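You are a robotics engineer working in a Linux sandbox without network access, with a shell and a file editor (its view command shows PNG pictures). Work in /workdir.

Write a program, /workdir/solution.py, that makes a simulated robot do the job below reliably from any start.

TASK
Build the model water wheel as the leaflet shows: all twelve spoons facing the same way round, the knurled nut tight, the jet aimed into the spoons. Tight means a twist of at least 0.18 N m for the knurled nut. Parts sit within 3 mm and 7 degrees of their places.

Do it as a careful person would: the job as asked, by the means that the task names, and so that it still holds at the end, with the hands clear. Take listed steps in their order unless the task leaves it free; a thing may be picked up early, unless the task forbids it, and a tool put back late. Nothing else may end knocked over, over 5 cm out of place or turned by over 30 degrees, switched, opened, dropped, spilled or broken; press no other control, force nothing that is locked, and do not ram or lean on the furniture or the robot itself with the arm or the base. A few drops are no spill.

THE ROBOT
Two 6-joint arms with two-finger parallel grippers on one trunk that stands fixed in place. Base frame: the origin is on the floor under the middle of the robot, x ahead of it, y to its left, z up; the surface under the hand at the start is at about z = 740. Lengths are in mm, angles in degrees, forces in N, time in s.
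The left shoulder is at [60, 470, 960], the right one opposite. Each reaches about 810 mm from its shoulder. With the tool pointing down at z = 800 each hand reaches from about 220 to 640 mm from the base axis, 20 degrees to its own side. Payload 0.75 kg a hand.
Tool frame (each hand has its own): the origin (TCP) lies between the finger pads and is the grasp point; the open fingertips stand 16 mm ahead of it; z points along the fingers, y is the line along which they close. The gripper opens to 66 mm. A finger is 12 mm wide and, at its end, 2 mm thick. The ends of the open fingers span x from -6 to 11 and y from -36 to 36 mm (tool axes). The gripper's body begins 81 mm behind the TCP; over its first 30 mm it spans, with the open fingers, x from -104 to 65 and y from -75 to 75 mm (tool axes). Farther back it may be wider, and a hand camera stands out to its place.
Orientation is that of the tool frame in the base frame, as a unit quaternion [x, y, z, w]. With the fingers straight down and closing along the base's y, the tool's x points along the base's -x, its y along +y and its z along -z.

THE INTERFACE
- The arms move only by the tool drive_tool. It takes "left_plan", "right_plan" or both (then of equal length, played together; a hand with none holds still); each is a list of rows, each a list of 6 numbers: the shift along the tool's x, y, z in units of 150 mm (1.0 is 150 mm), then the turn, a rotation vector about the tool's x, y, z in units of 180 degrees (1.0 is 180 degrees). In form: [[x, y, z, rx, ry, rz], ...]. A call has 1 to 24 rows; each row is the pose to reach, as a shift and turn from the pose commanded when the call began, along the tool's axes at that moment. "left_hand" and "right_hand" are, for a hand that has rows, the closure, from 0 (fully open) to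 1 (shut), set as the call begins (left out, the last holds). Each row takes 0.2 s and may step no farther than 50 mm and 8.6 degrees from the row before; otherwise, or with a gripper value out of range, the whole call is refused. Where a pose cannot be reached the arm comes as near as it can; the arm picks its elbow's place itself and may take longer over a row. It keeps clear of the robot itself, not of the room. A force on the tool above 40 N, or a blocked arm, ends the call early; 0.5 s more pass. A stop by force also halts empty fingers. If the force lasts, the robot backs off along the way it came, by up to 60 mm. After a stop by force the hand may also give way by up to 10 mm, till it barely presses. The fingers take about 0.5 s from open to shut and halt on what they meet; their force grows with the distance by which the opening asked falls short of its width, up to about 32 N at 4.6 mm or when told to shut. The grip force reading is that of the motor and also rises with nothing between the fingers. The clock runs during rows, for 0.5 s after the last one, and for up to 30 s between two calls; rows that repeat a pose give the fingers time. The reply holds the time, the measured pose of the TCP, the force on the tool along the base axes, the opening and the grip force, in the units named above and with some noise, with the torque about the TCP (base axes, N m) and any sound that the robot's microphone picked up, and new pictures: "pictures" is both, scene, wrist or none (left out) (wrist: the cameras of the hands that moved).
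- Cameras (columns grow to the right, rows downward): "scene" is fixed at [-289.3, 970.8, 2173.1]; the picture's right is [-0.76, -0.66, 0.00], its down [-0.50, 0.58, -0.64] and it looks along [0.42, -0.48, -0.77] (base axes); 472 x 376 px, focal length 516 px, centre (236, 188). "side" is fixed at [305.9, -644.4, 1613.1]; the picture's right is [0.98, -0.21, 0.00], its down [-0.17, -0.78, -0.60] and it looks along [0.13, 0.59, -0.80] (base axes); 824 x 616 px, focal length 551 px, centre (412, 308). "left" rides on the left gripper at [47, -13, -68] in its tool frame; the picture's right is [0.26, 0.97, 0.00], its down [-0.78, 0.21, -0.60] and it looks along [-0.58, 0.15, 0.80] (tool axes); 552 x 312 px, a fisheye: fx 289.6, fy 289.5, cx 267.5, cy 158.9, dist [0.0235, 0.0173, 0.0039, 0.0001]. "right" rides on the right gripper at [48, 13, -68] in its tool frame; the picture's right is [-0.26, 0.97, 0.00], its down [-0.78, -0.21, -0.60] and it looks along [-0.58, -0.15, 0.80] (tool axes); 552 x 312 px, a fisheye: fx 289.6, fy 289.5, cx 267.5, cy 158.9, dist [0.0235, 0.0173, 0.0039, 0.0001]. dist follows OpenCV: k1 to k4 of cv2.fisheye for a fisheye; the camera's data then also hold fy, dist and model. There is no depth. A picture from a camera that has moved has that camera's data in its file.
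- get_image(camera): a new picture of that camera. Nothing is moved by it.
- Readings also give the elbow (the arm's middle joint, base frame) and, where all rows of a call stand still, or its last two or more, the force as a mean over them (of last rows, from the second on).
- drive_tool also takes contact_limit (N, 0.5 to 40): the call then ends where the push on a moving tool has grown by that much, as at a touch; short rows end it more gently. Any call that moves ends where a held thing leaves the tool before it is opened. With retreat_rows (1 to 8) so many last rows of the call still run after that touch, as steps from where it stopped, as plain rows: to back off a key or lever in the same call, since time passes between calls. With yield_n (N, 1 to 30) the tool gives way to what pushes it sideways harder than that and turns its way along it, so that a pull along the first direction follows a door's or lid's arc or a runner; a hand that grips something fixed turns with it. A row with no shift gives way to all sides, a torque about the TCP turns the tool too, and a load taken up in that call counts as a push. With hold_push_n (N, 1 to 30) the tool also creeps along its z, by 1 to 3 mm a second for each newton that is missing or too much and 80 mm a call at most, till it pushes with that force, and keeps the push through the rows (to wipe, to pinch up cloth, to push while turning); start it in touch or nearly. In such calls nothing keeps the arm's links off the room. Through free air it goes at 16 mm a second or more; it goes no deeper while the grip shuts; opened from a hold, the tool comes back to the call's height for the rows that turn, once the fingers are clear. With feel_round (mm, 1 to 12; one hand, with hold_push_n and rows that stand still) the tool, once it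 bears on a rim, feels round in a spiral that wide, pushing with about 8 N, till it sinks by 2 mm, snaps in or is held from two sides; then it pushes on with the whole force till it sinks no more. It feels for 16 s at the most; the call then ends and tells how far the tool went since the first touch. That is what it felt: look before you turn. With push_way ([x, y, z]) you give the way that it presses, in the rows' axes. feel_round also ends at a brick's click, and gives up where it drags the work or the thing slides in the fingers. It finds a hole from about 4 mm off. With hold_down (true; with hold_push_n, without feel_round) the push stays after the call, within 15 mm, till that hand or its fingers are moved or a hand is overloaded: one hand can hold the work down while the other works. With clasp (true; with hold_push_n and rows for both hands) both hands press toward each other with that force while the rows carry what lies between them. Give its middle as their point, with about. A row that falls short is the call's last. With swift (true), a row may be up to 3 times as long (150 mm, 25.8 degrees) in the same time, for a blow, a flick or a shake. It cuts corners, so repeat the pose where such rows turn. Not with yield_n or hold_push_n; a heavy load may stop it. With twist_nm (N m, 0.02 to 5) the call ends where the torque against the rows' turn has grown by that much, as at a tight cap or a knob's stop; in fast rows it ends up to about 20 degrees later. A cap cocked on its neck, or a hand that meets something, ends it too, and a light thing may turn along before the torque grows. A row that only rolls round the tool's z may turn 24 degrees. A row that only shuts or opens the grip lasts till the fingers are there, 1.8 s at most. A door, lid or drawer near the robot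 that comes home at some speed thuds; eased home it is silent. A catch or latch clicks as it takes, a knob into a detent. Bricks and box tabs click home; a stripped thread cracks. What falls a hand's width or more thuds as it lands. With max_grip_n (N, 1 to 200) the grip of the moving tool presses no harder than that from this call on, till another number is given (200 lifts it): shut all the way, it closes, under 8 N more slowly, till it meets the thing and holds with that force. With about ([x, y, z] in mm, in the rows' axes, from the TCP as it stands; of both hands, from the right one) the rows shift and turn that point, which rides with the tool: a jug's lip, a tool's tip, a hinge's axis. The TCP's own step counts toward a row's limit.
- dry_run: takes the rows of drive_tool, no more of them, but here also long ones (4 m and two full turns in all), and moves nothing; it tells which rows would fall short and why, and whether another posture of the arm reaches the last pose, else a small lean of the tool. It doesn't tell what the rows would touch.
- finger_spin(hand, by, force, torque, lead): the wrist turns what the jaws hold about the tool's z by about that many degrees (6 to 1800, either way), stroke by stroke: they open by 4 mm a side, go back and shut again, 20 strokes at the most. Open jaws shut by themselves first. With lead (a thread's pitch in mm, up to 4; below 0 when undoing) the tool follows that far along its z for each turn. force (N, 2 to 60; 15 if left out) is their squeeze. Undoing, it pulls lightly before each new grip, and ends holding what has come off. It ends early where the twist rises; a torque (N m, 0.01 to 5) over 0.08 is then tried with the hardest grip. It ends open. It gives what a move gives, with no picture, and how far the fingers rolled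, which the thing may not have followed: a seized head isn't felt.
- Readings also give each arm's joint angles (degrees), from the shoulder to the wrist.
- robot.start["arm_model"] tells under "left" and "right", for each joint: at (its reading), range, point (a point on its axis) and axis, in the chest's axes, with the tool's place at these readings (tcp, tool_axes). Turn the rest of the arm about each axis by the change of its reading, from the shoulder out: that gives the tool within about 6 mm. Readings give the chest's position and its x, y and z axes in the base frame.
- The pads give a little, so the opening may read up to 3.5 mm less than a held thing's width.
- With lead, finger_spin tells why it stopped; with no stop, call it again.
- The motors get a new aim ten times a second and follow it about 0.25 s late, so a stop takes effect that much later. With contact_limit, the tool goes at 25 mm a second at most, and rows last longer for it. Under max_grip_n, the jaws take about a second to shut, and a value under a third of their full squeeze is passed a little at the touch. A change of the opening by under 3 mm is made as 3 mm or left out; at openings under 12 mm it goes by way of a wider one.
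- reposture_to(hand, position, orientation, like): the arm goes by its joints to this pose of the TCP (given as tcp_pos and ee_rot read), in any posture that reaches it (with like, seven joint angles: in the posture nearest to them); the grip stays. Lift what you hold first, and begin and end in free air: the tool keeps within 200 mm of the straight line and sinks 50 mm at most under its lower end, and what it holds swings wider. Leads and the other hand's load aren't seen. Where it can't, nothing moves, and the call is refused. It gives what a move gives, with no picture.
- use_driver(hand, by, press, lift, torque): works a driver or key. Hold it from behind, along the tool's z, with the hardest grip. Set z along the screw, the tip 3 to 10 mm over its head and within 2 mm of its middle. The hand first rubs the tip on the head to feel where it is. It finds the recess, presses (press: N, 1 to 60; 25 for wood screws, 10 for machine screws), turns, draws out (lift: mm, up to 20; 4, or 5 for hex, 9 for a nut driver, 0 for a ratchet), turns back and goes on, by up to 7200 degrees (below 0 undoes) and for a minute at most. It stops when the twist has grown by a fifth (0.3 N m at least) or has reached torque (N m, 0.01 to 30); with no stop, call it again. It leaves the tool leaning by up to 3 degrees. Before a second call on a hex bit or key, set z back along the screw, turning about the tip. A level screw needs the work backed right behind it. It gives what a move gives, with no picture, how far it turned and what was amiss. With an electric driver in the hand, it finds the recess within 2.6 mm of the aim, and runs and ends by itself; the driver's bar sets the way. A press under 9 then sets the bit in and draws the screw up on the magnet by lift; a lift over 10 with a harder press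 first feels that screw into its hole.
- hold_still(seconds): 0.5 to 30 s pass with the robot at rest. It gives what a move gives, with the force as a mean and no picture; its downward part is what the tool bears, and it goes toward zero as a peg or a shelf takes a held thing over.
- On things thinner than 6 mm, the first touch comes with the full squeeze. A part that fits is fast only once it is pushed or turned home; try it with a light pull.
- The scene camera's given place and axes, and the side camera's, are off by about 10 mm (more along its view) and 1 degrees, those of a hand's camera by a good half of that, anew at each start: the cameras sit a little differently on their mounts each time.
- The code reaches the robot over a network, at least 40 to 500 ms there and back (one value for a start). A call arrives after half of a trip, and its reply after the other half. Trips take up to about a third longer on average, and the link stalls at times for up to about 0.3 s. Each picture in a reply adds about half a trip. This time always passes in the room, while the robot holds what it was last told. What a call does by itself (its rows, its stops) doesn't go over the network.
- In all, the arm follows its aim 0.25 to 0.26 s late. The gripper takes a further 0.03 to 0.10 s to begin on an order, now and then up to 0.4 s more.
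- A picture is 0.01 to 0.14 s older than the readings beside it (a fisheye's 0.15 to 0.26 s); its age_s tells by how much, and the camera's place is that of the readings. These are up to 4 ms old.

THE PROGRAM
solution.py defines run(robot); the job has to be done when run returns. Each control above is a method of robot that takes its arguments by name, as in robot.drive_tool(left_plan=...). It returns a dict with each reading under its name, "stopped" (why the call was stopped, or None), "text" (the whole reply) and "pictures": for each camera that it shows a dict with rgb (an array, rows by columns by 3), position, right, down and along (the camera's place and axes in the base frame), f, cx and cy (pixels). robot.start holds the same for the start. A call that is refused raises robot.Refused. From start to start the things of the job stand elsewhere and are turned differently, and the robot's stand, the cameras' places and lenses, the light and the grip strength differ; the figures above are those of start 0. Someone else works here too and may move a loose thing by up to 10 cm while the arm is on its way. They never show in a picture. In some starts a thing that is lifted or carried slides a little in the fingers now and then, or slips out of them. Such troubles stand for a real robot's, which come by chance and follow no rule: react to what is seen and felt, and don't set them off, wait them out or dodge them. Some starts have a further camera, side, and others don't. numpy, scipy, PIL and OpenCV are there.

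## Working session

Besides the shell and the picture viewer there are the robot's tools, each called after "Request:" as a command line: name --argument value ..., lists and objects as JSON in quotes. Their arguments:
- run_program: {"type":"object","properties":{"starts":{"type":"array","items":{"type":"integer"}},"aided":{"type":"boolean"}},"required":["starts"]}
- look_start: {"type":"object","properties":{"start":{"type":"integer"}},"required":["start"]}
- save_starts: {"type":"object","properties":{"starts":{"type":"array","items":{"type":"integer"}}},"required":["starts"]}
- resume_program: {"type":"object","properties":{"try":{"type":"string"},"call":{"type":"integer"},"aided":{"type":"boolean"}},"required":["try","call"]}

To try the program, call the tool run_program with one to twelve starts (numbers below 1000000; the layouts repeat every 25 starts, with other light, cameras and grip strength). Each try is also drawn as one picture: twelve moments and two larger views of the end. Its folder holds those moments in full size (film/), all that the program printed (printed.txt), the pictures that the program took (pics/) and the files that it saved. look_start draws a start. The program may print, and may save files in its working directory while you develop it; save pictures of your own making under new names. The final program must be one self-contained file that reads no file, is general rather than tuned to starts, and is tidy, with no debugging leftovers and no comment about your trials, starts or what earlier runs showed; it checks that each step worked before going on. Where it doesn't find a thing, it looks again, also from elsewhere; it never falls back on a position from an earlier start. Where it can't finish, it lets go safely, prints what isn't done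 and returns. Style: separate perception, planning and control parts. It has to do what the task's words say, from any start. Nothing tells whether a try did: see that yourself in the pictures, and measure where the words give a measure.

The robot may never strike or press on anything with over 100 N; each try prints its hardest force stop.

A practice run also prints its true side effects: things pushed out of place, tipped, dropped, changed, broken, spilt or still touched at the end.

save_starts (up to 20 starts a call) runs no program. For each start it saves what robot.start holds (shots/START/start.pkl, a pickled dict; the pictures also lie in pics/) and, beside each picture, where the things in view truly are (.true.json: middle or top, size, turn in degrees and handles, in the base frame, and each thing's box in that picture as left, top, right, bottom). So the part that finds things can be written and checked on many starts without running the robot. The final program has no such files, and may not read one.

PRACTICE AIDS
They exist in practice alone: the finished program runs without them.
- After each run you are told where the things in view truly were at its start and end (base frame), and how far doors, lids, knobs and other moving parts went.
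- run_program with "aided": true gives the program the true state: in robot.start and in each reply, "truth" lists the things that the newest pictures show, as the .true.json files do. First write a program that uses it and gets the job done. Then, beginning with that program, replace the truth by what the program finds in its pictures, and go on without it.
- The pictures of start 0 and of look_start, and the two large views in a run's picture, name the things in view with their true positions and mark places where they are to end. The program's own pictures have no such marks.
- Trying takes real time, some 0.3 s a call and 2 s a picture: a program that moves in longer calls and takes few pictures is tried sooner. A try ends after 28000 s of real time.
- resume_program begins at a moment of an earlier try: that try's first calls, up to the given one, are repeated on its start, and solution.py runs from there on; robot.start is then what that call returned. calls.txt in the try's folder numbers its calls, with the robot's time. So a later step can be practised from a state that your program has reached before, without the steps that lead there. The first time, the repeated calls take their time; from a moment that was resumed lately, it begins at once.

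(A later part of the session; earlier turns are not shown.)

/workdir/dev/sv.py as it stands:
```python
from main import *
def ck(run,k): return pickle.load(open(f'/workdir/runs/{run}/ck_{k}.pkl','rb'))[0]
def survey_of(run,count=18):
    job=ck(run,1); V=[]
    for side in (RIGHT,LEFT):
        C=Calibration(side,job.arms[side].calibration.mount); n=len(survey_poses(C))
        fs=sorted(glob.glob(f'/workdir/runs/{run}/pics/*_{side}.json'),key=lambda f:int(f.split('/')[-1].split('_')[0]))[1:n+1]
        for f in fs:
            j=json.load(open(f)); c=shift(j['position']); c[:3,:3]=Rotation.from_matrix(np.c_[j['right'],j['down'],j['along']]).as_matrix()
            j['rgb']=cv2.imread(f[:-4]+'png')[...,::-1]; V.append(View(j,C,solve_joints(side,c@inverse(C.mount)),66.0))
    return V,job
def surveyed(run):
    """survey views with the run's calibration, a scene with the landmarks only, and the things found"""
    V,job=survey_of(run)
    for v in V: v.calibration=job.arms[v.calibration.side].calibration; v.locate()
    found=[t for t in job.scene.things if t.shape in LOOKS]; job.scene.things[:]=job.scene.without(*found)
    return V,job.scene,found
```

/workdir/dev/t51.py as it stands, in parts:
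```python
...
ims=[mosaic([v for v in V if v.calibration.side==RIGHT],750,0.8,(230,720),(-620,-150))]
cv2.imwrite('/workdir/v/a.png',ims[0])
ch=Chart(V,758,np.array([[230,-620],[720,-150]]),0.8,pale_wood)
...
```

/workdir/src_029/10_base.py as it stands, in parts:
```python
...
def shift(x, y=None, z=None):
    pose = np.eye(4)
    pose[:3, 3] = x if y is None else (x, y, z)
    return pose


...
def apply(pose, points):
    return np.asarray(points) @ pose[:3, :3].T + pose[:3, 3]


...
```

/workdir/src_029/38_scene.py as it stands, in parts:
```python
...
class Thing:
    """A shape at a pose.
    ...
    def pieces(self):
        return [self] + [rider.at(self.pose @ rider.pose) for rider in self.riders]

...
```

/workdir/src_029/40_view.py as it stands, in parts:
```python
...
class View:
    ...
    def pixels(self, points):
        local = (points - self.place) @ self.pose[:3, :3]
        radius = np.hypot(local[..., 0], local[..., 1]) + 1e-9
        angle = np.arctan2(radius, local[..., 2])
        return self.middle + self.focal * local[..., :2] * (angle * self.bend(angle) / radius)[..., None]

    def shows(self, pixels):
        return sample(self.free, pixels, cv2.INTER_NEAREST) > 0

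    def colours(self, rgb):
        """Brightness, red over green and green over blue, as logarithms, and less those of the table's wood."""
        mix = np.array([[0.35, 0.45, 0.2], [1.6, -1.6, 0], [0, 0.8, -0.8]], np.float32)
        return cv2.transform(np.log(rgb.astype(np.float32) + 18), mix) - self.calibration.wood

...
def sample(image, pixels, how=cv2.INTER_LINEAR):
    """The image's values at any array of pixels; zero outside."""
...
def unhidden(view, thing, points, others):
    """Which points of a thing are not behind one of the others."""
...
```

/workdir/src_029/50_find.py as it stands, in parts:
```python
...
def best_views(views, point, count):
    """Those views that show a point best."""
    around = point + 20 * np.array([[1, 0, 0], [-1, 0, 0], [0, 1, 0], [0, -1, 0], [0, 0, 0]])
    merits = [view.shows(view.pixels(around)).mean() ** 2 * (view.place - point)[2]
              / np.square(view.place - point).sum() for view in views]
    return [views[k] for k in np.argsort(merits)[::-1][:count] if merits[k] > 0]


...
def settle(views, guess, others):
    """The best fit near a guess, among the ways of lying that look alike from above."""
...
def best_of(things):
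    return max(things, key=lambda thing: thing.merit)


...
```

View /workdir/v/b.png

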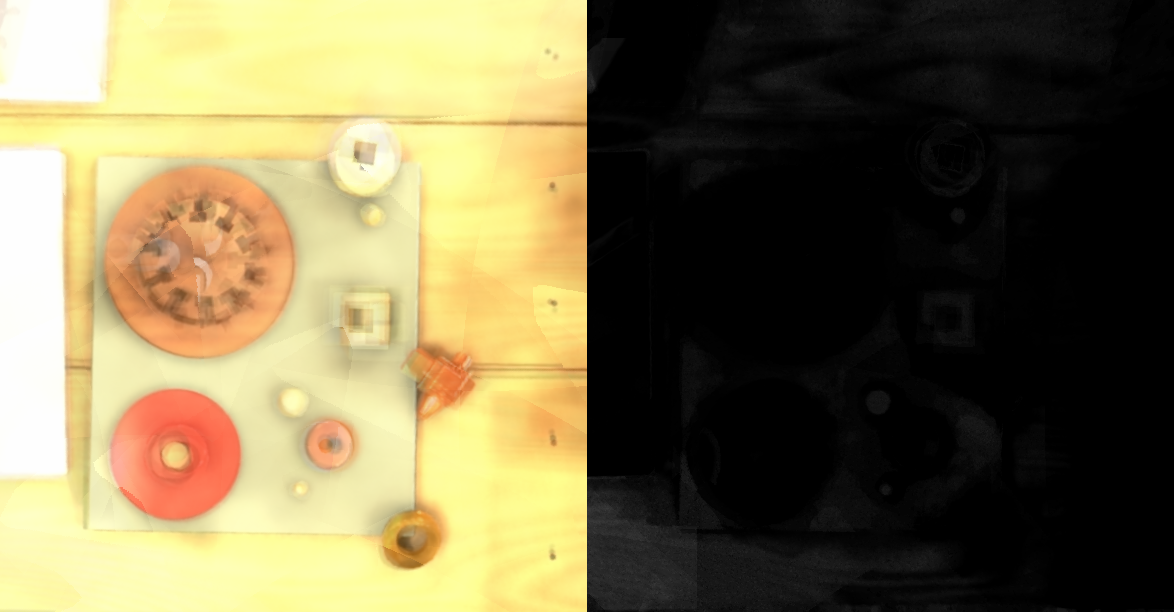

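```bash
cd /workdir && cat src/55_calibrate.py && cat > dev/t52.py <<'E'
import os; os.chdir('/tmp')
from sv import *
import main; main.log=lambda *a:None
for f in sorted(glob.glob('/workdir/runs/02[49]_start*/ck_1.pkl')):
    run=f.split('/')[-2]
    try: V,sc,found=surveyed(run)
    except Exception as e: print(run,e); continue
    out=[]
    for side in (RIGHT,LEFT):
        vs=[v for v in V if v.calibration.side==side]; px=np.concatenate([v.rgb[v.free>0][::50] for v in vs])
        out+=[vs[0].calibration.wood,np.round((px>=250).mean(0),2)]
    print(run,*out,' '.join(f'{t.shape.name[:3]}{t.merit:.2f}' for t in found if t.shape is not SPOON),sum(t.shape is SPOON for t in found))
E
cd dev && python3 t52.py
```

```text
# ----------------------------------------------------------------------------------------------------------------
# Perception: calibration
# ----------------------------------------------------------------------------------------------------------------

FLAT_SD = np.array([20, 20, 0.05, 0.01, 0.01, 5])


def unmasked(view):
    """A view in which the hand's own fingers count too."""
    bare = copy.copy(view)
    bare.free = cv2.erode(np.ones_like(view.free), np.ones((5, 5)), borderValue=0)
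    return bare


def finger_ends(view):
    return [Thing(FINGER_END, view.tool @ pose) for pose in finger_poses(view.gap)]


def finger_blocks(view, spread, columns):
    """Matches for the ends of the hand's own fingers; they bear on the camera's place on its mount."""
    bare = unmasked(view)
    return [(match_edges(bare, trace_edges(bare, end), spread), columns, -adjoint(view.pose))
            for end in finger_ends(view)]


def mean_view(views):
    """The mean of views of one camera: the fingers stay sharp and all else fades."""
    view = copy.copy(views[0])
    view.rgb, view.tensors = np.mean([view.rgb for view in views], 0), {}
    return view


def calibrate_eye(survey):
    """Finds the camera's place on its mount, as that from which the fingers look as they do."""
    fingers, errors = survey[-1], survey[-1].calibration.errors[12:]

    def fit(start):
        errors[:] = *start, 0, 0, 0
        fingers.locate()
        for spread in (6, 4, 3, 2, 1.5):
            errors[:] += best_step(finger_blocks(fingers, spread, np.arange(6)), Calibration.SD[12:], errors, spread)
            fingers.locate()
        return sum(edge_share([unmasked(fingers)], end) for end in finger_ends(fingers)), errors.copy()

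    steps = np.mgrid[-20:21:1.5, -20:21:1.5, -28:29:4].reshape(3, -1).T
    moves = fingers.pose @ np.array([shift(-step) for step in steps]) @ inverse(fingers.pose)
    scores = sum(edge_scores([unmasked(fingers)], end, moves) for end in finger_ends(fingers))
    errors[:] = max(map(fit, errors[:3] + steps[np.argsort(-scores)[:12]]), key=lambda item: item[0])[1]


def calibrate_wrist(survey):
    """Finds the errors of the wrist's joints roughly: with them, the views agree best on the table's colours."""
    views, calibration = survey[:-1], survey[-1].calibration
    grid = np.mgrid[240:660:8, -500:500:8, TABLE + 8:TABLE + 9].reshape(3, -1).T
    grid = grid[grid[:, 1] * INWARD[calibration.side] < 100]
    colours = [cv2.GaussianBlur(view.colours(view.rgb)[..., 1:], (0, 0), 2) for view in views]

    def disagreement(errors):
        calibration.errors[3:6] = errors
        values, weights = [], []
        for view, colour in zip(views, colours):
            view.pose = calibration.tool(view.joints) @ calibration.eye
            pixels = view.pixels(grid)
            values.append(sample(colour, pixels))
            weights.append(view.shows(pixels) * unit(grid - view.place)[:, 2] ** 4)
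        values, weights = np.array(values), np.array(weights)[..., None]
        mean = (values * weights).sum(0) / (weights.sum(0) + 1e-9)
        return (np.minimum(abs(values - mean), 0.2) * weights).sum() / weights.sum()

    start = min(itertools.product((-4, 0, 4), (-4, 0, 4), [0]), key=disagreement)
    options = dict(initial_simplex=np.r_[[start], start + 2 * np.eye(3)], xatol=0.25)
    calibration.errors[3:6] = optimize.minimize(disagreement, start, method='Nelder-Mead', options=options).x


def calibrate_colour(survey):
    chart = Chart(survey[:-1], TABLE, np.array([[200, -600], [800, 600]]), 8.0)
    colours = chart.colours[chart.seen]
    wood = np.percentile(colours, 60, axis=0)
    for _ in range(5):
        wood = np.average(colours, 0, np.exp(-np.square((colours - wood) / [0.3, 0.1, 0.1]).sum(1)) + 1e-9)
    survey[-1].calibration.wood += wood


def calibrate(surveys, landmarks, spreads):
    """Adjusts the arms' calibrations, and the places of landmarks that lie flat on the table, to the views.

    Both are given by side. The last view of each survey is the one of its fingers.
    """
    calibrations = [views[0].calibration for views in surveys.values()]
    things = list(dict.fromkeys(itertools.chain(*landmarks.values())))
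    columns = {item: 18 * k + np.arange(18) for k, item in enumerate(calibrations)}
    columns.update({item: 18 * len(calibrations) + 6 * k + np.arange(6) for k, item in enumerate(things)})
    sd = np.r_[np.tile(Calibration.SD, len(calibrations)), np.tile(FLAT_SD, len(things))]
    for spread in spreads:
        blocks = []
        for side, (*views, fingers) in surveys.items():
            own = columns[fingers.calibration]
            blocks += 4 * finger_blocks(fingers, min(spread, 2), own[12:])
            for view in views:
                slopes = view.calibration.slopes(view.joints)
                blocks += [(match_edges(view, trace_edges(view, thing, landmarks[side], 400), spread),
                            np.r_[own, columns[thing]], np.c_[-slopes, adjoint(thing.pose)])
                           for thing in landmarks[side] if np.linalg.norm((thing.place - view.place)[:2]) < 480]
        gone = np.concatenate([item.errors for item in calibrations] + [np.zeros(6 * len(things))])
        step = best_step(blocks, sd, gone, spread)
        for item in calibrations:
            item.errors += step[columns[item]]
        for thing in things:
            moved = thing.pose @ nudge(step[columns[thing]])
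            thing.pose = shift(*moved[:2, 3], TABLE) @ rz(heading(moved[:2, 0]))
        for view in itertools.chain(*surveys.values()):
            view.locate()


def mismatch(surveys, mats):
    """The move that lays what the right arm has seen on what the left has seen, judged by each other's mats."""
    middle = (mats[LEFT].place + mats[RIGHT].place) / 2
    moves = level_moves(middle, range(-36, 37, 4), range(-36, 37, 4), (-3, -1.5, 0, 1.5, 3))
    scores = sum(edge_scores(best_views(surveys[side][:-1], (middle + mat.place) / 2, 5), mat, poses)
                 for side, mat, poses in ((LEFT, mats[RIGHT], moves), (RIGHT, mats[LEFT], np.linalg.inv(moves))))
    return moves[scores.argmax()]


def read_surveys(views):
    """Calibrates both arms by their surveys. Returns the rack, the tray, the stand and the leaflet."""
    surveys, mats, stands = {}, {}, {}
    for side, shape in ((LEFT, RACK), (RIGHT, TRAY)):
        own = [view for view in views if view.calibration.side == side]
        surveys[side] = own + [mean_view(own)]
        for step in (calibrate_eye, calibrate_wrist, calibrate_colour):
            step(surveys[side])
            for view in surveys[side]:
                view.locate()
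        mats[side] = find_landmark(own, shape, np.array([[150, -330], [800, 330]]) - [0, 300 * INWARD[side]])
        stands[side] = find_landmark(own, STAND, [[150, -350], [800, 300]])
        calibrate({side: surveys[side]}, {side: [mats[side], stands[side]]}, (6, 4, 3, 2))
    move = mismatch(surveys, mats)
    errors = surveys[RIGHT][0].calibration.errors
    errors[0] += heading(move[:2, 0])
    errors[6:9] += apply(move, SHOULDERS[RIGHT]) - SHOULDERS[RIGHT]
    for thing in (mats[RIGHT], stands[RIGHT]):
        thing.pose = move @ thing.pose
    for view in surveys[RIGHT]:
        view.locate()
    calibrate(surveys, {side: [*mats.values(), stands[side]] for side in surveys}, (5, 4, 3, 2, 1.5, 1.2))
    if min(edge_share(surveys[side][:-1], mats[side], slack=2.0) for side in surveys) < 0.55:
        raise Trouble('the rack and the tray cannot be made out')
    return *mats.values(), stands[views[-1].calibration.side], find_leaflet(views, *mats.values())
024_start27 [5.06 0.5  0.47] [0.13 0.03 0.  ] [5.19 0.44 0.47] [0.18 0.05 0.  ] hub0.96 cov1.11 was0.98 noz1.00 pul0.95 nut1.06 12
024_start29 [5.15 0.44 0.47] [0.16 0.03 0.  ] [5.22 0.37 0.46] [0.33 0.08 0.03] hub0.97 cov1.00 was1.08 noz1.05 pul0.90 nut1.11 0
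024_start31 [5.01 0.47 0.44] [0.05 0.01 0.  ] [4.95 0.46 0.45] [0. 0. 0.] hub0.99 cov1.18 was1.05 noz0.98 pul0.90 nut0.98 12
024_start34 [5.02 0.51 0.47] [0.12 0.   0.  ] [5.14 0.52 0.49] [0.22 0.08 0.  ] hub1.01 cov1.15 was0.96 noz0.95 pul0.92 nut1.03 12
024_start35 [4.92 0.52 0.45] [0.01 0.   0.  ] [5.   0.54 0.47] [0.03 0.   0.  ] hub0.98 cov1.18 was1.17 noz0.94 pul0.96 nut1.02 12
024_start37 [4.95 0.5  0.44] [0.02 0.   0.  ] [4.98 0.53 0.48] [0.03 0.   0.  ] hub1.01 cov1.06 was1.09 noz0.97 pul0.91 nut1.08 12
024_start38 [5.05 0.52 0.47] [0.06 0.   0.  ] [5.07 0.47 0.46] [0.1  0.01 0.  ] hub0.96 cov1.10 was1.10 noz1.00 pul0.86 nut1.03 12
024_start39 [5.2  0.35 0.45] [0.1  0.08 0.  ] [5.16 0.42 0.44] [0.08 0.03 0.  ] hub0.93 cov1.08 was1.06 noz0.90 pul0.72 nut1.07 12
024_start40 [5.13 0.44 0.47] [0.12 0.02 0.  ] [5.15 0.39 0.46] [0.07 0.03 0.  ] hub0.91 cov1.06 was1.07 noz0.92 pul0.73 nut0.95 12
024_start42 [5.26 0.42 0.46] [0.38 0.11 0.01] [5.21 0.41 0.42] [0.15 0.06 0.01] hub0.98 cov1.02 was1.03 noz0.97 pul0.75 nut1.06 12
024_start43 [4.86 0.54 0.46] [0.01 0.   0.  ] [5.02 0.54 0.48] [0.06 0.   0.  ] hub0.88 cov1.01 was1.02 noz1.01 pul0.89 nut0.98 12
024_start44 [5.06 0.46 0.47] [0.07 0.01 0.  ] [5.16 0.49 0.48] [0.18 0.01 0.  ] hub0.95 cov1.09 was1.08 noz0.94 pul0.93 nut1.01 12
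029_start51 [5.03 0.48 0.45] [0.03 0.   0.  ] [5.09 0.49 0.46] [0.08 0.01 0.  ] hub0.98 cov1.17 was1.10 noz1.07 pul0.93 nut1.04 12
029_start54 [4.96 0.51 0.47] [0.03 0.   0.  ] [4.98 0.49 0.47] [0.01 0.   0.  ] hub0.95 cov1.10 was1.05 noz1.00 pul0.79 nut1.08 12
029_start57 [4.94 0.49 0.45] [0.01 0.   0.  ] [4.98 0.52 0.48] [0.01 0.   0.  ] hub0.96 cov1.08 was1.08 noz1.01 pul0.98 nut1.00 12
029_start58 [4.98 0.5  0.46] [0.05 0.   0.  ] [4.88 0.53 0.5 ] [0. 0. 0.] hub0.97 cov1.14 was1.13 noz0.94 pul0.96 nut1.10 12
029_start59 [4.97 0.51 0.47] [0.05 0.   0.  ] [4.96 0.5  0.46] [0.02 0.   0.  ] hub0.95 cov1.09 was0.97 noz0.87 pul0.88 nut1.06 12
029_start61 [5.2  0.48 0.47] [0.22 0.05 0.  ] [5.18 0.4  0.48] [0.12 0.04 0.  ] hub0.91 cov1.10 was0.98 noz0.97 pul0.76 nut0.95 12
029_start63 [5.22 0.47 0.45] [0.29 0.08 0.  ] [5.22 0.46 0.46] [0.3  0.07 0.  ] hub0.94 cov1.09 was1.06 noz1.03 pul0.80 nut1.07 12
029_start66 [5.48 0.03 0.39] [0.69 0.48 0.16] [5.05 0.49 0.5 ] [0.08 0.02 0.  ] hub0.70 cov0.97 was1.05 noz0.92 nut0.81 12
029_start69 [5.01 0.53 0.46] [0.06 0.   0.  ] [5.14 0.45 0.44] [0.09 0.01 0.  ] hub0.91 cov1.09 was1.07 noz0.90 pul1.00 nut0.94 12
029_start71 [5.14 0.41 0.46] [0.07 0.04 0.  ] [5.17 0.44 0.47] [0.14 0.03 0.01] hub0.92 cov1.14 was1.12 noz0.96 pul0.88 nut0.99 12
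029_start73 [4.99 0.52 0.49] [0.02 0.   0.  ] [5.17 0.54 0.52] [0.28 0.07 0.  ] hub0.98 cov1.04 was1.18 noz0.91 pul0.93 nut1.12 12
029_start74 [5.04 0.52 0.45] [0.07 0.01 0.  ] [5.03 0.5  0.47] [0.08 0.   0.  ] hub0.95 cov1.08 was0.90 noz0.88 pul0.92 nut1.09 12
```

```bash
cd /workdir && cat > dev/t53.py <<'E'
import os; os.chdir('/tmp')
from sv import *
import main; main.log=lambda *a:None
def px_of(views,thing,others,top=False):
    pts=apply(thing.pose,thing.shape.outline); pts=pts+0.1*(thing.centre-pts); out=[]
    for v in views:
        p=v.pixels(pts); s=v.shows(p)&unhidden(v,thing,pts,[*others,*thing.pieces()]); out.append(sample(v.rgb,p)[s])
    return np.concatenate(out)
D={}
for f in sorted(glob.glob('/workdir/runs/02[49]_start*/ck_1.pkl')):
    run=f.split('/')[-2]; V,sc,found=surveyed(run)
    if run.endswith('66'):
        R=[v for v in V if v.calibration.side==RIGHT]; LOOKS[PULLEY]=LOOKS[PULLEY]._replace(tint=lambda c:0*c[...,0]+0.6)
        found=[t for t in found if t.shape is not NUT]+[best_of([settle(R,Thing(PULLEY,shift(595,-443,756)@r),sc.things) for r in RING_RESTS[:9]])]; print(found[-1].centre,found[-1].merit)
    for side,mat in ((RIGHT,TRAY),(LEFT,RACK)):
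        vs=[v for v in V if v.calibration.side==side]; m=sc.all(mat)[0]
        g=apply(m.pose,np.c_[np.mgrid[-140:141:10,-120:121:10].reshape(2,-1).T,np.full(29*25,10)])
        px=np.concatenate([sample(v.rgb,v.pixels(g))[v.shows(v.pixels(g))] for v in vs]); c=vs[0].colours(px[None])[0]
        k=c[:,1]<np.percentile(c[:,1],40)
        print(run,side[0],vs[0].calibration.wood,'mat',np.median(c[k],0),np.median(px[k],0),end=' ')
        D[run,side]={'wood':vs[0].calibration.wood,'mat':px}
        for t in found:
            if (t.shape is SPOON)==(side==LEFT):
                p=px_of(best_views(vs,t.centre,6),t,sc.things) if best_views(vs,t.centre,6) else np.zeros((0,3)); D[run,side].setdefault(t.shape.name,[]).append(p)
                if t.shape is PULLEY: print('pul',np.percentile(p,[20,50,80],axis=0).astype(int).tolist(),end='')
        print()
pickle.dump(D,open('/workdir/v/colours.pkl','wb'))
E
cd dev && python3 t53.py
```

```text
024_start27 r [5.06 0.5  0.47] mat [-0.12 -0.42 -0.24] [135. 129.  92.] pul [[188, 146, 78], [243, 201, 119], [255, 215, 134]]
024_start27 l [5.19 0.44 0.47] mat [-0.06 -0.39 -0.24] [163. 157. 115.] 
024_start29 r [5.15 0.44 0.47] mat [-0.15 -0.41 -0.24] [141. 138. 100.] pul [[164, 126, 65], [240, 201, 121], [255, 243, 155]]
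024_start29 l [5.22 0.37 0.46] mat [ 0.02 -0.34 -0.24] [184.  179.5 132. ] 
024_start31 r [5.01 0.47 0.44] mat [-0.09 -0.46 -0.25] [126. 125.  94.] pul [[152, 119, 65], [224, 187, 115], [252, 221, 143]]
024_start31 l [4.95 0.46 0.45] mat [-0.14 -0.47 -0.26] [110. 110.  83.] 
024_start34 r [5.02 0.51 0.47] mat [-0.12 -0.45 -0.24] [129. 123.  88.] pul [[158, 115, 58], [232, 185, 107], [254, 216, 130]]
024_start34 l [5.14 0.52 0.49] mat [-0.08 -0.45 -0.26] [154. 147. 105.] 
024_start35 r [4.92 0.52 0.45] mat [-0.14 -0.45 -0.23] [112. 107.  77.] pul [[157, 116, 60], [228, 184, 109], [244, 199, 121]]
024_start35 l [5.   0.54 0.47] mat [-0.14 -0.45 -0.25] [122. 115.  84.] 
024_start37 r [4.95 0.5  0.44] mat [-0.13 -0.44 -0.24] [116. 112.  82.] pul [[155, 116, 62], [218, 176, 106], [238, 196, 123]]
024_start37 l [4.98 0.53 0.48] mat [-0.11 -0.44 -0.25] [125. 117.  84.] 
024_start38 r [5.05 0.52 0.47] mat [-0.14 -0.41 -0.24] [132. 122.  88.] pul [[167, 122, 64], [217, 170, 98], [251, 203, 125]]
024_start38 l [5.07 0.47 0.46] mat [-0.09 -0.44 -0.25] [137. 134.  99.] 
024_start39 r [5.2  0.35 0.45] mat [-0.1  -0.38 -0.24] [152. 157. 116.] pul [[186, 158, 90], [234, 233, 162], [253, 252, 183]]
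024_start39 l [5.16 0.42 0.44] mat [-0.13 -0.4  -0.24] [143. 141. 105.] 
024_start40 r [5.13 0.44 0.47] mat [-0.12 -0.4  -0.23] [142. 139. 100.] pul [[178, 138, 74], [240, 204, 125], [253, 221, 143]]
024_start40 l [5.15 0.39 0.46] mat [-0.09 -0.4  -0.24] [148. 149. 108.] 
024_start42 r [5.26 0.42 0.46] mat [-0.06 -0.32 -0.22] [181. 169. 123.] pul [[206, 163, 95], [250, 242, 178], [255, 255, 190]]
024_start42 l [5.21 0.41 0.42] mat [-0.05 -0.33 -0.21] [170. 161. 120.] 
024_start43 r [4.86 0.54 0.46] mat [-0.11 -0.48 -0.24] [108. 103.  74.] pul [[144, 107, 56], [217, 174, 101], [241, 196, 118]]
024_start43 l [5.02 0.54 0.48] mat [-0.2  -0.44 -0.25] [119. 110.  78.] 
024_start44 r [5.06 0.46 0.47] mat [-0.18 -0.42 -0.24] [123. 120.  87.] pul [[156, 122, 66], [232, 199, 123], [254, 237, 143]]
024_start44 l [5.16 0.49 0.48] mat [-0.13 -0.39 -0.25] [150. 141. 100.] 
029_start51 r [5.03 0.48 0.45] mat [-0.16 -0.42 -0.24] [121. 117.  87.] pul [[136, 104, 56], [225, 185, 116], [250, 215, 138]]
029_start51 l [5.09 0.49 0.46] mat [-0.12 -0.43 -0.25] [139. 132.  97.] 
029_start54 r [4.96 0.51 0.47] mat [-0.13 -0.42 -0.23] [118. 112.  79.] pul [[146, 107, 59], [195, 153, 88], [240, 197, 118]]
029_start54 l [4.98 0.49 0.47] mat [-0.13 -0.45 -0.26] [119. 116.  84.] 
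029_start57 r [4.94 0.49 0.45] mat [-0.12 -0.41 -0.23] [117. 111.  80.] pul [[157, 119, 65], [226, 187, 114], [243, 204, 130]]
029_start57 l [4.98 0.52 0.48] mat [-0.13 -0.45 -0.25] [121. 115.  81.] 
029_start58 r [4.98 0.5  0.46] mat [-0.15 -0.43 -0.23] [119.  112.5  80. ] pul [[159, 120, 63], [226, 185, 109], [248, 203, 123]]
029_start58 l [4.88 0.53 0.5 ] mat [-0.07 -0.47 -0.26] [115. 110.  78.] 
029_start59 r [4.97 0.51 0.47] mat [-0.1  -0.44 -0.24] [123. 118.  84.] pul [[156, 115, 63], [220, 177, 103], [251, 207, 126]]
029_start59 l [4.96 0.5  0.46] mat [-0.13 -0.47 -0.25] [116. 114.  83.] 
029_start61 r [5.2  0.48 0.47] mat [-0.05 -0.36 -0.23] [174. 161. 114.] pul [[212, 167, 90], [252, 235, 163], [255, 253, 186]]
029_start61 l [5.18 0.4  0.48] mat [-0.08 -0.37 -0.23] [159. 155. 109.] 
029_start63 r [5.22 0.47 0.45] mat [-0.07 -0.36 -0.23] [174. 162. 118.] pul [[197, 150, 81], [247, 207, 127], [255, 240, 166]]
029_start63 l [5.22 0.46 0.46] mat [-0.09 -0.34 -0.23] [168. 155. 112.] 
[ 589.34 -439.61  760.36] 0.8169691508837106
029_start66 r [5.48 0.03 0.39] mat [ 0.03  0.   -0.11] [253. 245. 166.] pul [[253, 241, 141], [255, 255, 225], [255, 255, 248]]
029_start66 l [5.05 0.49 0.5 ] mat [-0.11 -0.45 -0.26] [134. 130.  92.] 
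029_start69 r [5.01 0.53 0.46] mat [-0.15 -0.43 -0.24] [123. 115.  84.] pul [[168, 129, 71], [249, 200, 119], [255, 210, 131]]
029_start69 l [5.14 0.45 0.44] mat [-0.14 -0.42 -0.25] [139. 136. 104.] 
029_start71 r [5.14 0.41 0.46] mat [-0.14 -0.37 -0.22] [142. 138.  98.] pul [[178, 142, 75], [226, 210, 143], [248, 238, 169]]
029_start71 l [5.17 0.44 0.47] mat [-0.02 -0.4  -0.25] [166. 162. 119.] 
029_start73 r [4.99 0.52 0.49] mat [-0.14 -0.41 -0.23] [123. 114.  78.] pul [[144, 107, 55], [208, 161, 93], [241, 204, 123]]
029_start73 l [5.17 0.54 0.52] mat [-0.09 -0.42 -0.27] [162. 149. 103.] 
029_start74 r [5.04 0.52 0.45] mat [-0.08 -0.42 -0.24] [138. 129.  95.] pul [[164, 122, 67], [223, 178, 111], [254, 219, 136]]
029_start74 l [5.03 0.5  0.47] mat [-0.09 -0.44 -0.26] [133. 128.  94.] 
```

```bash
cd /workdir && ls runs/029_start51/film | tail -5; cat > dev/fin.py <<'E'
"""fin.py run starts: the last hand-camera picture that shows the wheel, and the end's scene picture, per start -> v/a.png"""
import sys,glob,cv2,numpy as np
run=sys.argv[1]; tiles=[]
for s in sys.argv[2].split(','):
    d=f'/workdir/runs/{run}_start{s}'
    fs=sorted([f for f in glob.glob(d+'/pics/*.png') if 'left' in f or 'right' in f],key=lambda f:int(f.split('/')[-1].split('_')[0]))
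    im=cv2.imread(fs[-1]); im=np.uint8(255*(im/255.)**0.8); cv2.putText(im,s,(5,20),0,0.7,(0,255,255),2); tiles.append(im)
while len(tiles)%3: tiles.append(0*tiles[0])
cv2.imwrite('/workdir/v/a.png',np.vstack([np.hstack(tiles[i:i+3]) for i in range(0,len(tiles),3)]))
E
python3 dev/fin.py 029 51,58,61,71,73,74,54,59,69,63; for s in 51 58 61 71 73 74 54 59 69 63; do echo "== $s"; grep "nut gap" runs/029_start$s/log.txt | tail -2 | cut -c1-150;  grep -E "seated (pulley|nozzle)" runs/029_start$s/log.txt | cut -c1-150; done
```

```text
07_1043s.png
08_1290s.png
09_1760s.png
10_2176s.png
11_2613s.png
== 51
846   nut gap 0.11 twists 16 -12 -14 5 14 -6 -5 7 -6 13
850   nut gap -1.52 twists 30 -29
879   seated pulley r 1 m 1.02 [-0.7 -0.1  1.3  1.  -0.2  0.8] lead inf 0.0s
899   seated nozzle r 1 m 0.94 [ 1.5 -0.4  0.5 -0.  -0.3 -0.1] lead 33 0.1s
== 58
699   nut gap 0.35 twists 10 -1 11 -18 11 -7 -3 -9 27 -23 -10 4
703   nut gap 0.28 twists 35 -29
730   seated pulley r 1 m 1.21 [ 0.3 -0.1  1.3 -1.  -0.7  0.5] lead inf 0.0s
755   seated nozzle r 1 m 1.00 [ 0.6 -0.1  1.1 -1.   0.4  1.7] lead 32 0.1s
== 61
917   nut gap 4.31 twists 12 -31 15 -13 -24 27 34 -16 15 -5
924   nut gap 1.88 twists 4 1 8 -8 -12 19 27 -20
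951   seated pulley r 1 m 1.18 [-0.1  0.1  0.9 -1.1  0.8  0.1] lead inf 0.1s
1008   seated nozzle l 1 m 1.06 [ 0.3 -0.7  1.9 -1.1 -2.2 -0. ] lead 18 0.1s
== 71
828   nut gap 1.16 twists -3 -2 -4 2 -1 3 8 -5 -0 9 33 -34
833   nut gap 1.15 twists -5 11 25 -21
859   seated pulley r 1 m 0.86 [ 1.4 -0.3  1.4 -3.4  2.1 -0.9] lead inf 0.0s
886   seated nozzle r 1 m 1.01 [ 0.8  0.5  2.5 -0.9  0.2 -0.2] lead 31 0.1s
== 73
708   nut gap 0.44 twists 17 -17 23 -27 13 -11 3 -2 10 -6 4 2
716   nut gap 0.71 twists 13 -15 24 -18 10 -12 0 2 23 -26
740   seated pulley r 1 m 1.21 [ 0.8  0.1  0.8 -0.9  2.2  0.8] lead inf 0.0s
765   seated nozzle r 1 m 1.07 [ 0.3  0.  -0.7 -2.  -0.3  0.9] lead 35 0.1s
== 74
724   nut gap 0.21 twists 7 -0 -2 -7 12 -16 -4 -0 25 -23 -11 10
728   nut gap 0.08 twists 37 -27
753   seated pulley r 1 m 1.06 [-0.5  0.3 -1.1 -0.5  0.5 -0.1] lead inf 0.0s
801   seated nozzle l 1 m 1.06 [ 0.2 -1.5  2.3 -0.6 -2.1  0.1] lead 32 0.1s
== 54
749   nut gap 1.31 twists 0 -3 -3 4 -4 3 2 -3 8 -8 3 -4
758   nut gap 0.98 twists 5 5 -1 -15 4 -5 19 -21 -3 2 36 -36
801   seated pulley r 1 m 1.15 [-0.3 -0.7  0.5  0.4  0.6  0.3] lead inf 0.0s
824   seated nozzle r 1 m 0.98 [ 1.3  0.8  0.8 -0.9  0.4  1.3] lead 20 0.1s
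== 59
665   nut gap 0.70 twists 6 -7 40 -22 -6 7 26 -10 10 -5 14 -11
670   nut gap 1.15 twists -7 -8 36 -35
700   seated pulley r 1 m 1.21 [ 0.5  0.3  0.6 -1.8 -0.4 -0.8] lead inf 0.0s
740   seated nozzle l 1 m 1.07 [ 0.5 -1.2  1.5 -1.2 -0.7 -0.5] lead 26 0.1s
== 69
810   nut gap 0.74 twists 6 5 -1 1 2 -10 -5 1 -9 0 5 4
814   nut gap 0.67 twists 50 -41
838   seated pulley r 1 m 1.09 [ 0.4 -0.6 -0.1 -0.6  2.9 -0.3] lead inf 0.0s
861   seated nozzle r 1 m 0.93 [-0.1 -0.8  0.5 -2.4 -0.7 -0.4] lead 33 0.1s
== 63
709   nut gap 0.61 twists 6 -0 2 -4 -4 -10 15 -12 2 -1 24 -29
714   nut gap 0.36 twists 29 -9 42 -30
742   seated pulley r 1 m 0.84 [ 0.4 -0.1  1.9  0.5  1.  -0.7] lead inf 0.0s
786   seated nozzle l 1 m 1.07 [ 1.2  0.5 -0.2  0.9  1.7  0.2] lead 34 0.1s
```

View /workdir/v/a.png

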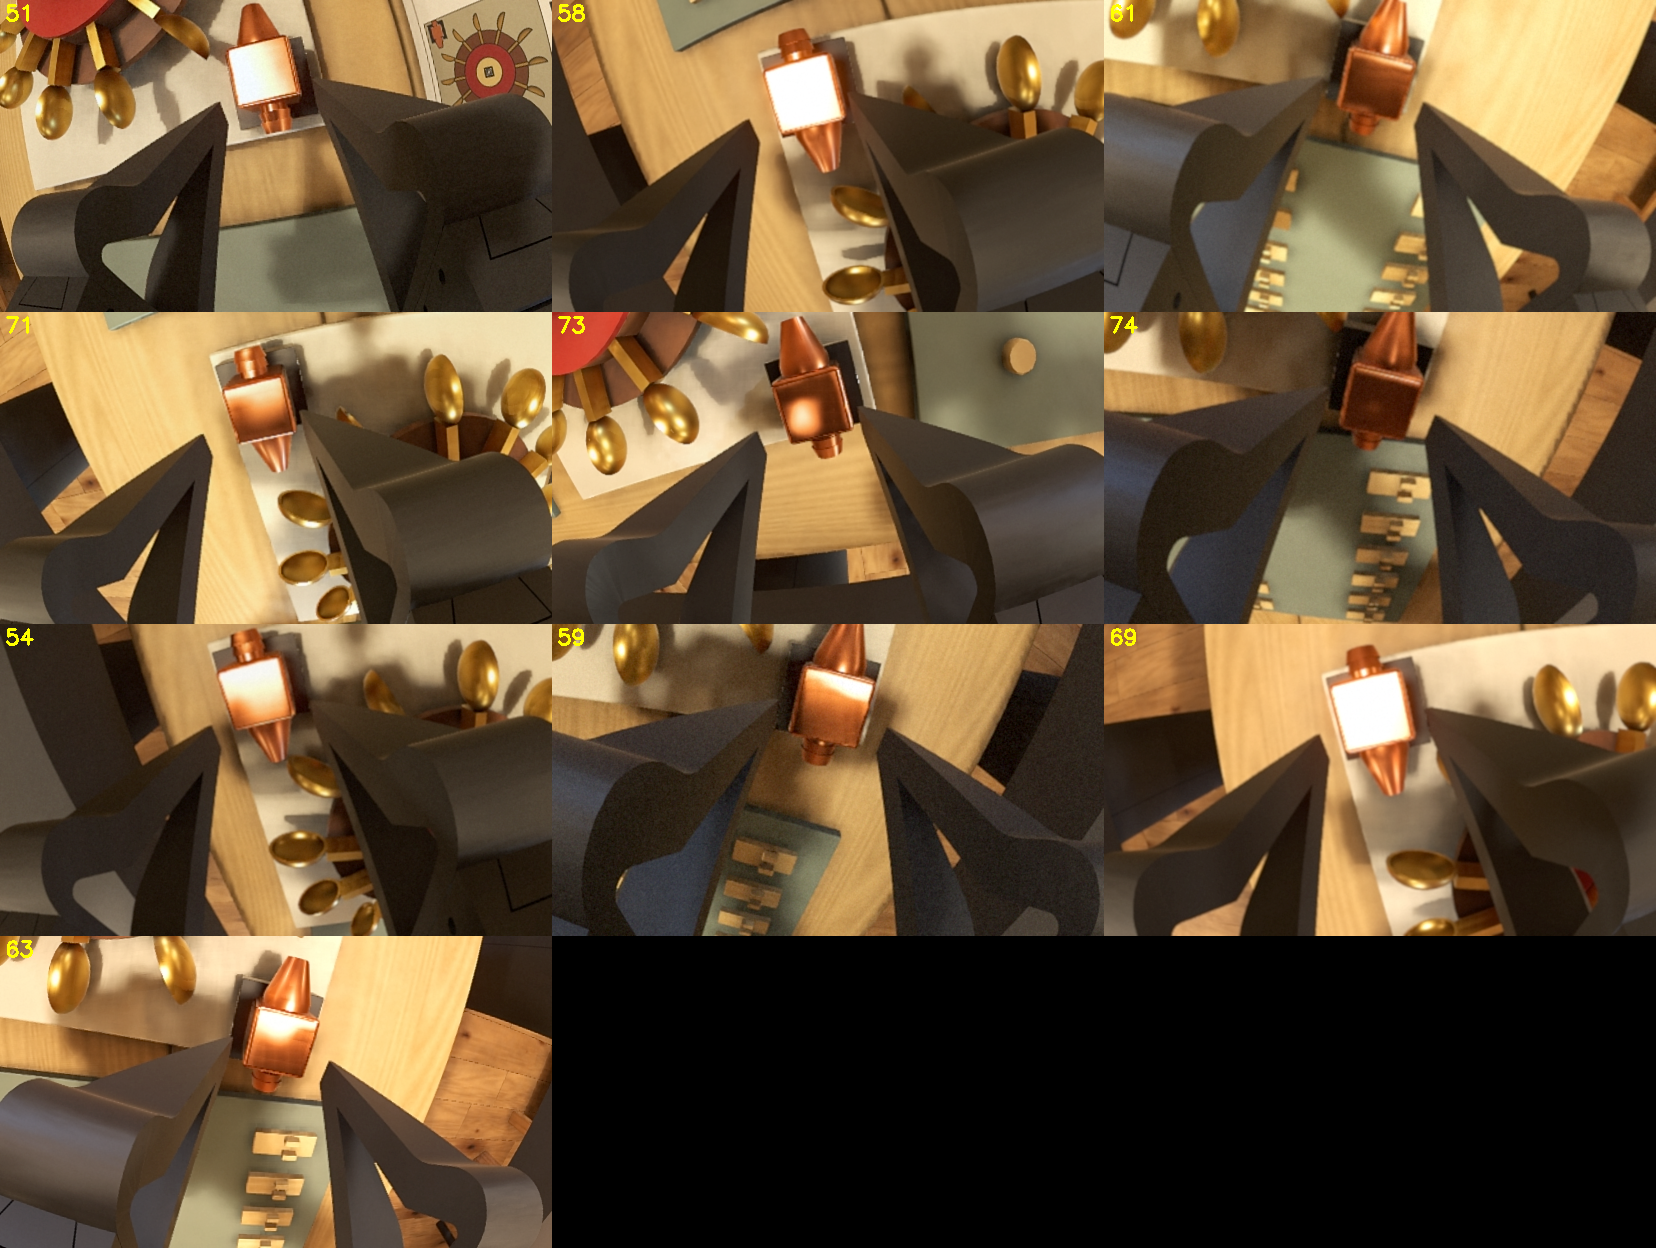

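```bash
cd /workdir && for s in 61 71 73 54 59; do echo "== $s"; grep "nut gap" runs/029_start$s/log.txt | cut -c1-150 | sed 's/  nut gap//; s/twists/|/' ; done; grep -n -A14 "def twist_about" src/70_arm.py
```

```text
== 61
725  8.36 | -12 11 -1 1 4 -10 7 9 5 11
733  7.83 | -4 0 -1 1 -8 5 15 1 -18 15
741  7.47 | 4 8 5 -0 0 1 15 -3 16 -3
749  7.04 | 3 -4 -1 3 -9 -1 -11 1 12 4
757  6.37 | 1 2 -4 -2 -3 -3 -2 6 -2 -3
765  5.88 | 7 -10 -2 -1 -3 -3 -15 5 9 5
773  7.11 | 6 -8 3 5 -4 -3 12 -5 13 -10
781  4.65 | 9 6 8 6 7 -8 1 -6 9 -3
789  3.86 | 5 -1 1 4 8 -6 -6 1 -9 13
797  3.95 | 6 -3 7 -3 9 -4 1 -4 -11 -1
805  4.63 | -5 -6 7 2 10 -11 16 -10 9 -1
813  3.57 | -5 4 6 -3 11 -17 13 -3 17 -6
821  2.90 | 11 -1 0 -11 7 -2 -15 11 -13 7
829  2.42 | 5 -8 4 -4 -3 -3 7 -8 9 -3
837  4.97 | 12 -8 7 -6 5 -9 16 -2 -13 3
845  2.54 | 14 -7 8 -4 -2 -5 14 -3 13 -3
853  3.00 | 7 -22 18 -20 6 2 17 8 13 -0
861  1.68 | 18 -9 4 13 -4 8 11 -1 -18 -14
869  0.94 | 1 -4 17 3 3 1 27 -8 17 -9
877  0.61 | 29 -21 20 1 -12 16 15 -4 28 8
885  1.22 | -6 -1 40 -19 -10 14 9 2 -3 16
893  0.79 | -14 12 24 -9 -12 13 30 -13 21 5
901  0.31 | -19 20 18 -1 -16 8 25 -17 31 -2
909  0.07 | -3 -12 6 -3 -19 13 17 2 -6 3
917  4.31 | 12 -31 15 -13 -24 27 34 -16 15 -5
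924  1.88 | 4 1 8 -8 -12 19 27 -20
== 71
708  8.39 | -3 4 -1 -2 0 -9 -5 4 4 1 1 7
718  7.83 | 2 -5 7 8 6 2 -0 -4 4 -2 8 -7
728  7.15 | 4 -10 0 -5 -4 8 1 -4 3 0 0 3
738  6.52 | -2 -1 -4 5 -2 7 1 7 1 13 1 0
748  6.18 | -5 -2 2 -8 -5 4 -3 2 -3 3 -1 3
758  5.33 | 4 5 2 2 0 2 -3 8 -3 -1 -1 4
768  4.59 | 0 -2 -4 3 -0 6 -1 5 -1 -10 -1 -3
778  3.93 | -1 3 -1 6 -3 9 -1 3 -3 -1 5 -3
788  3.31 | -8 -4 6 -1 3 1 -2 -4 4 -5 -7 -8
798  3.02 | 2 -3 2 -4 -0 5 1 -1 -5 -11 6 10
808  1.96 | 7 -6 -1 -12 -3 -2 2 -2 4 -4 -2 -14
818  1.26 | 8 -2 1 -15 -1 -4 4 -4 1 6 -3 1
828  1.16 | -3 -2 -4 2 -1 3 8 -5 -0 9 33 -34
833  1.15 | -5 11 25 -21
== 73
578  8.24 | -6 2 -4 1 2 -4 2 -2 -2 -1 -2 0
588  7.54 | 1 -1 -0 -0 3 -5 -1 9 -2 -9 6 -0
598  6.89 | 6 -5 2 -3 3 -7 5 3 6 3 10 7
608  6.14 | -3 -3 5 -3 4 -1 2 -9 -4 -3 -2 -0
618  5.57 | -2 -1 -3 -1 3 -3 5 -0 -0 -1 3 -8
628  5.01 | 6 8 0 -5 -0 -6 1 -7 2 -8 -2 -13
638  4.02 | -3 -4 -5 -1 -4 -2 -1 -3 7 -4 1 -4
648  3.32 | -8 4 -2 -9 1 3 7 -2 5 -2 6 0
658  2.73 | 3 -5 0 0 3 -6 2 -9 3 -8 -0 2
668  2.21 | -1 4 5 -0 1 5 -0 7 -2 1 -6 -7
678  1.43 | 4 -2 -5 1 3 -6 1 7 3 -5 4 4
688  0.79 | -1 -1 2 -2 2 -4 -2 6 -0 -5 -4 -5
698  1.01 | 2 -6 33 -22 14 -8 -2 2 21 -18 4 4
708  0.44 | 17 -17 23 -27 13 -11 3 -2 10 -6 4 2
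716  0.71 | 13 -15 24 -18 10 -12 0 2 23 -26
== 54
639  7.36 | 2 -1 -4 1 -2 -3 3 -7 2 -3 3 -0
649  6.65 | 5 -2 6 -4 3 -5 1 -8 1 3 4 -12
659  6.31 | 0 -5 10 -6 5 3 3 -1 4 0 0 -3
669  5.59 | 7 -5 0 -3 1 -8 -2 3 4 -2 3 7
679  4.70 | -1 2 2 -1 8 -15 2 -9 -3 1 6 3
689  3.94 | 2 -3 4 -3 7 -8 5 -2 -3 -6 -2 -6
699  3.62 | -2 2 -8 -1 3 9 3 1 5 0 -1 -2
709  2.72 | 2 -3 -4 1 -3 4 2 -4 2 -6 6 2
719  1.92 | -4 -1 -1 10 9 -1 5 -11 6 -4 3 -9
729  2.14 | -3 3 -2 6 4 1 -5 6 -1 5 9 -2
739  1.71 | 1 5 -1 -2 0 -5 -0 -1 5 -6 3 -5
749  1.31 | 0 -3 -3 4 -4 3 2 -3 8 -8 3 -4
758  0.98 | 5 5 -1 -15 4 -5 19 -21 -3 2 36 -36
== 59
545  8.33 | 8 -2 -3 -4 1 0 -4 2 -6 3 -3 -9
555  7.37 | 8 -1 4 -3 1 -7 -4 1 3 5 7 -6
565  6.65 | -5 -3 4 -7 4 1 3 -1 4 -1 6 8
575  6.50 | -4 -7 1 0 -1 2 1 8 8 6 11 4
585  5.42 | 6 -6 4 5 3 3 4 1 3 2 8 -0
595  4.79 | 8 -2 0 -1 2 -2 3 -5 -6 -1 5 -0
605  4.35 | 9 -3 -2 2 -3 1 3 1 -1 -1 3 -1
615  3.55 | -1 -4 -2 -1 -3 -1 2 -13 1 -1 1 1
625  2.97 | 5 -7 8 5 1 -5 5 0 10 -4 5 -1
635  2.37 | -4 5 -5 5 5 7 0 1 -3 -5 5 3
645  1.70 | 5 -3 -0 1 0 -9 3 -7 4 -9 10 -8
655  1.01 | 6 -11 3 5 -2 -4 5 -2 4 2 23 -16
665  0.70 | 6 -7 40 -22 -6 7 26 -10 10 -5 14 -11
670  1.15 | -7 -8 36 -35
48:    def twist_about(self, point):
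49-        """The torque (N m) on the hand about the upright axis through a point."""
50-        return (self.torque + cross(self.pose[:3, 3] - point, self.force) / 1000)[2]
51-
52-    def points(self):
53-        """Points of the hand and of what it holds, in the tool's frame."""
54-        points = hand_points(self.gap)
55-        return points if self.load is None else np.r_[points, apply(self.load.pose, self.load.shape.outline)]
56-
57-    def held(self):
58-        return [] if self.load is None else [Thing(self.load.shape, self.pose @ self.load.pose)]
59-
60-    def things(self):
61-        """The arm and what it holds, as things to keep clear of."""
62-        frames = self.calibration.frames(self.joints)
```

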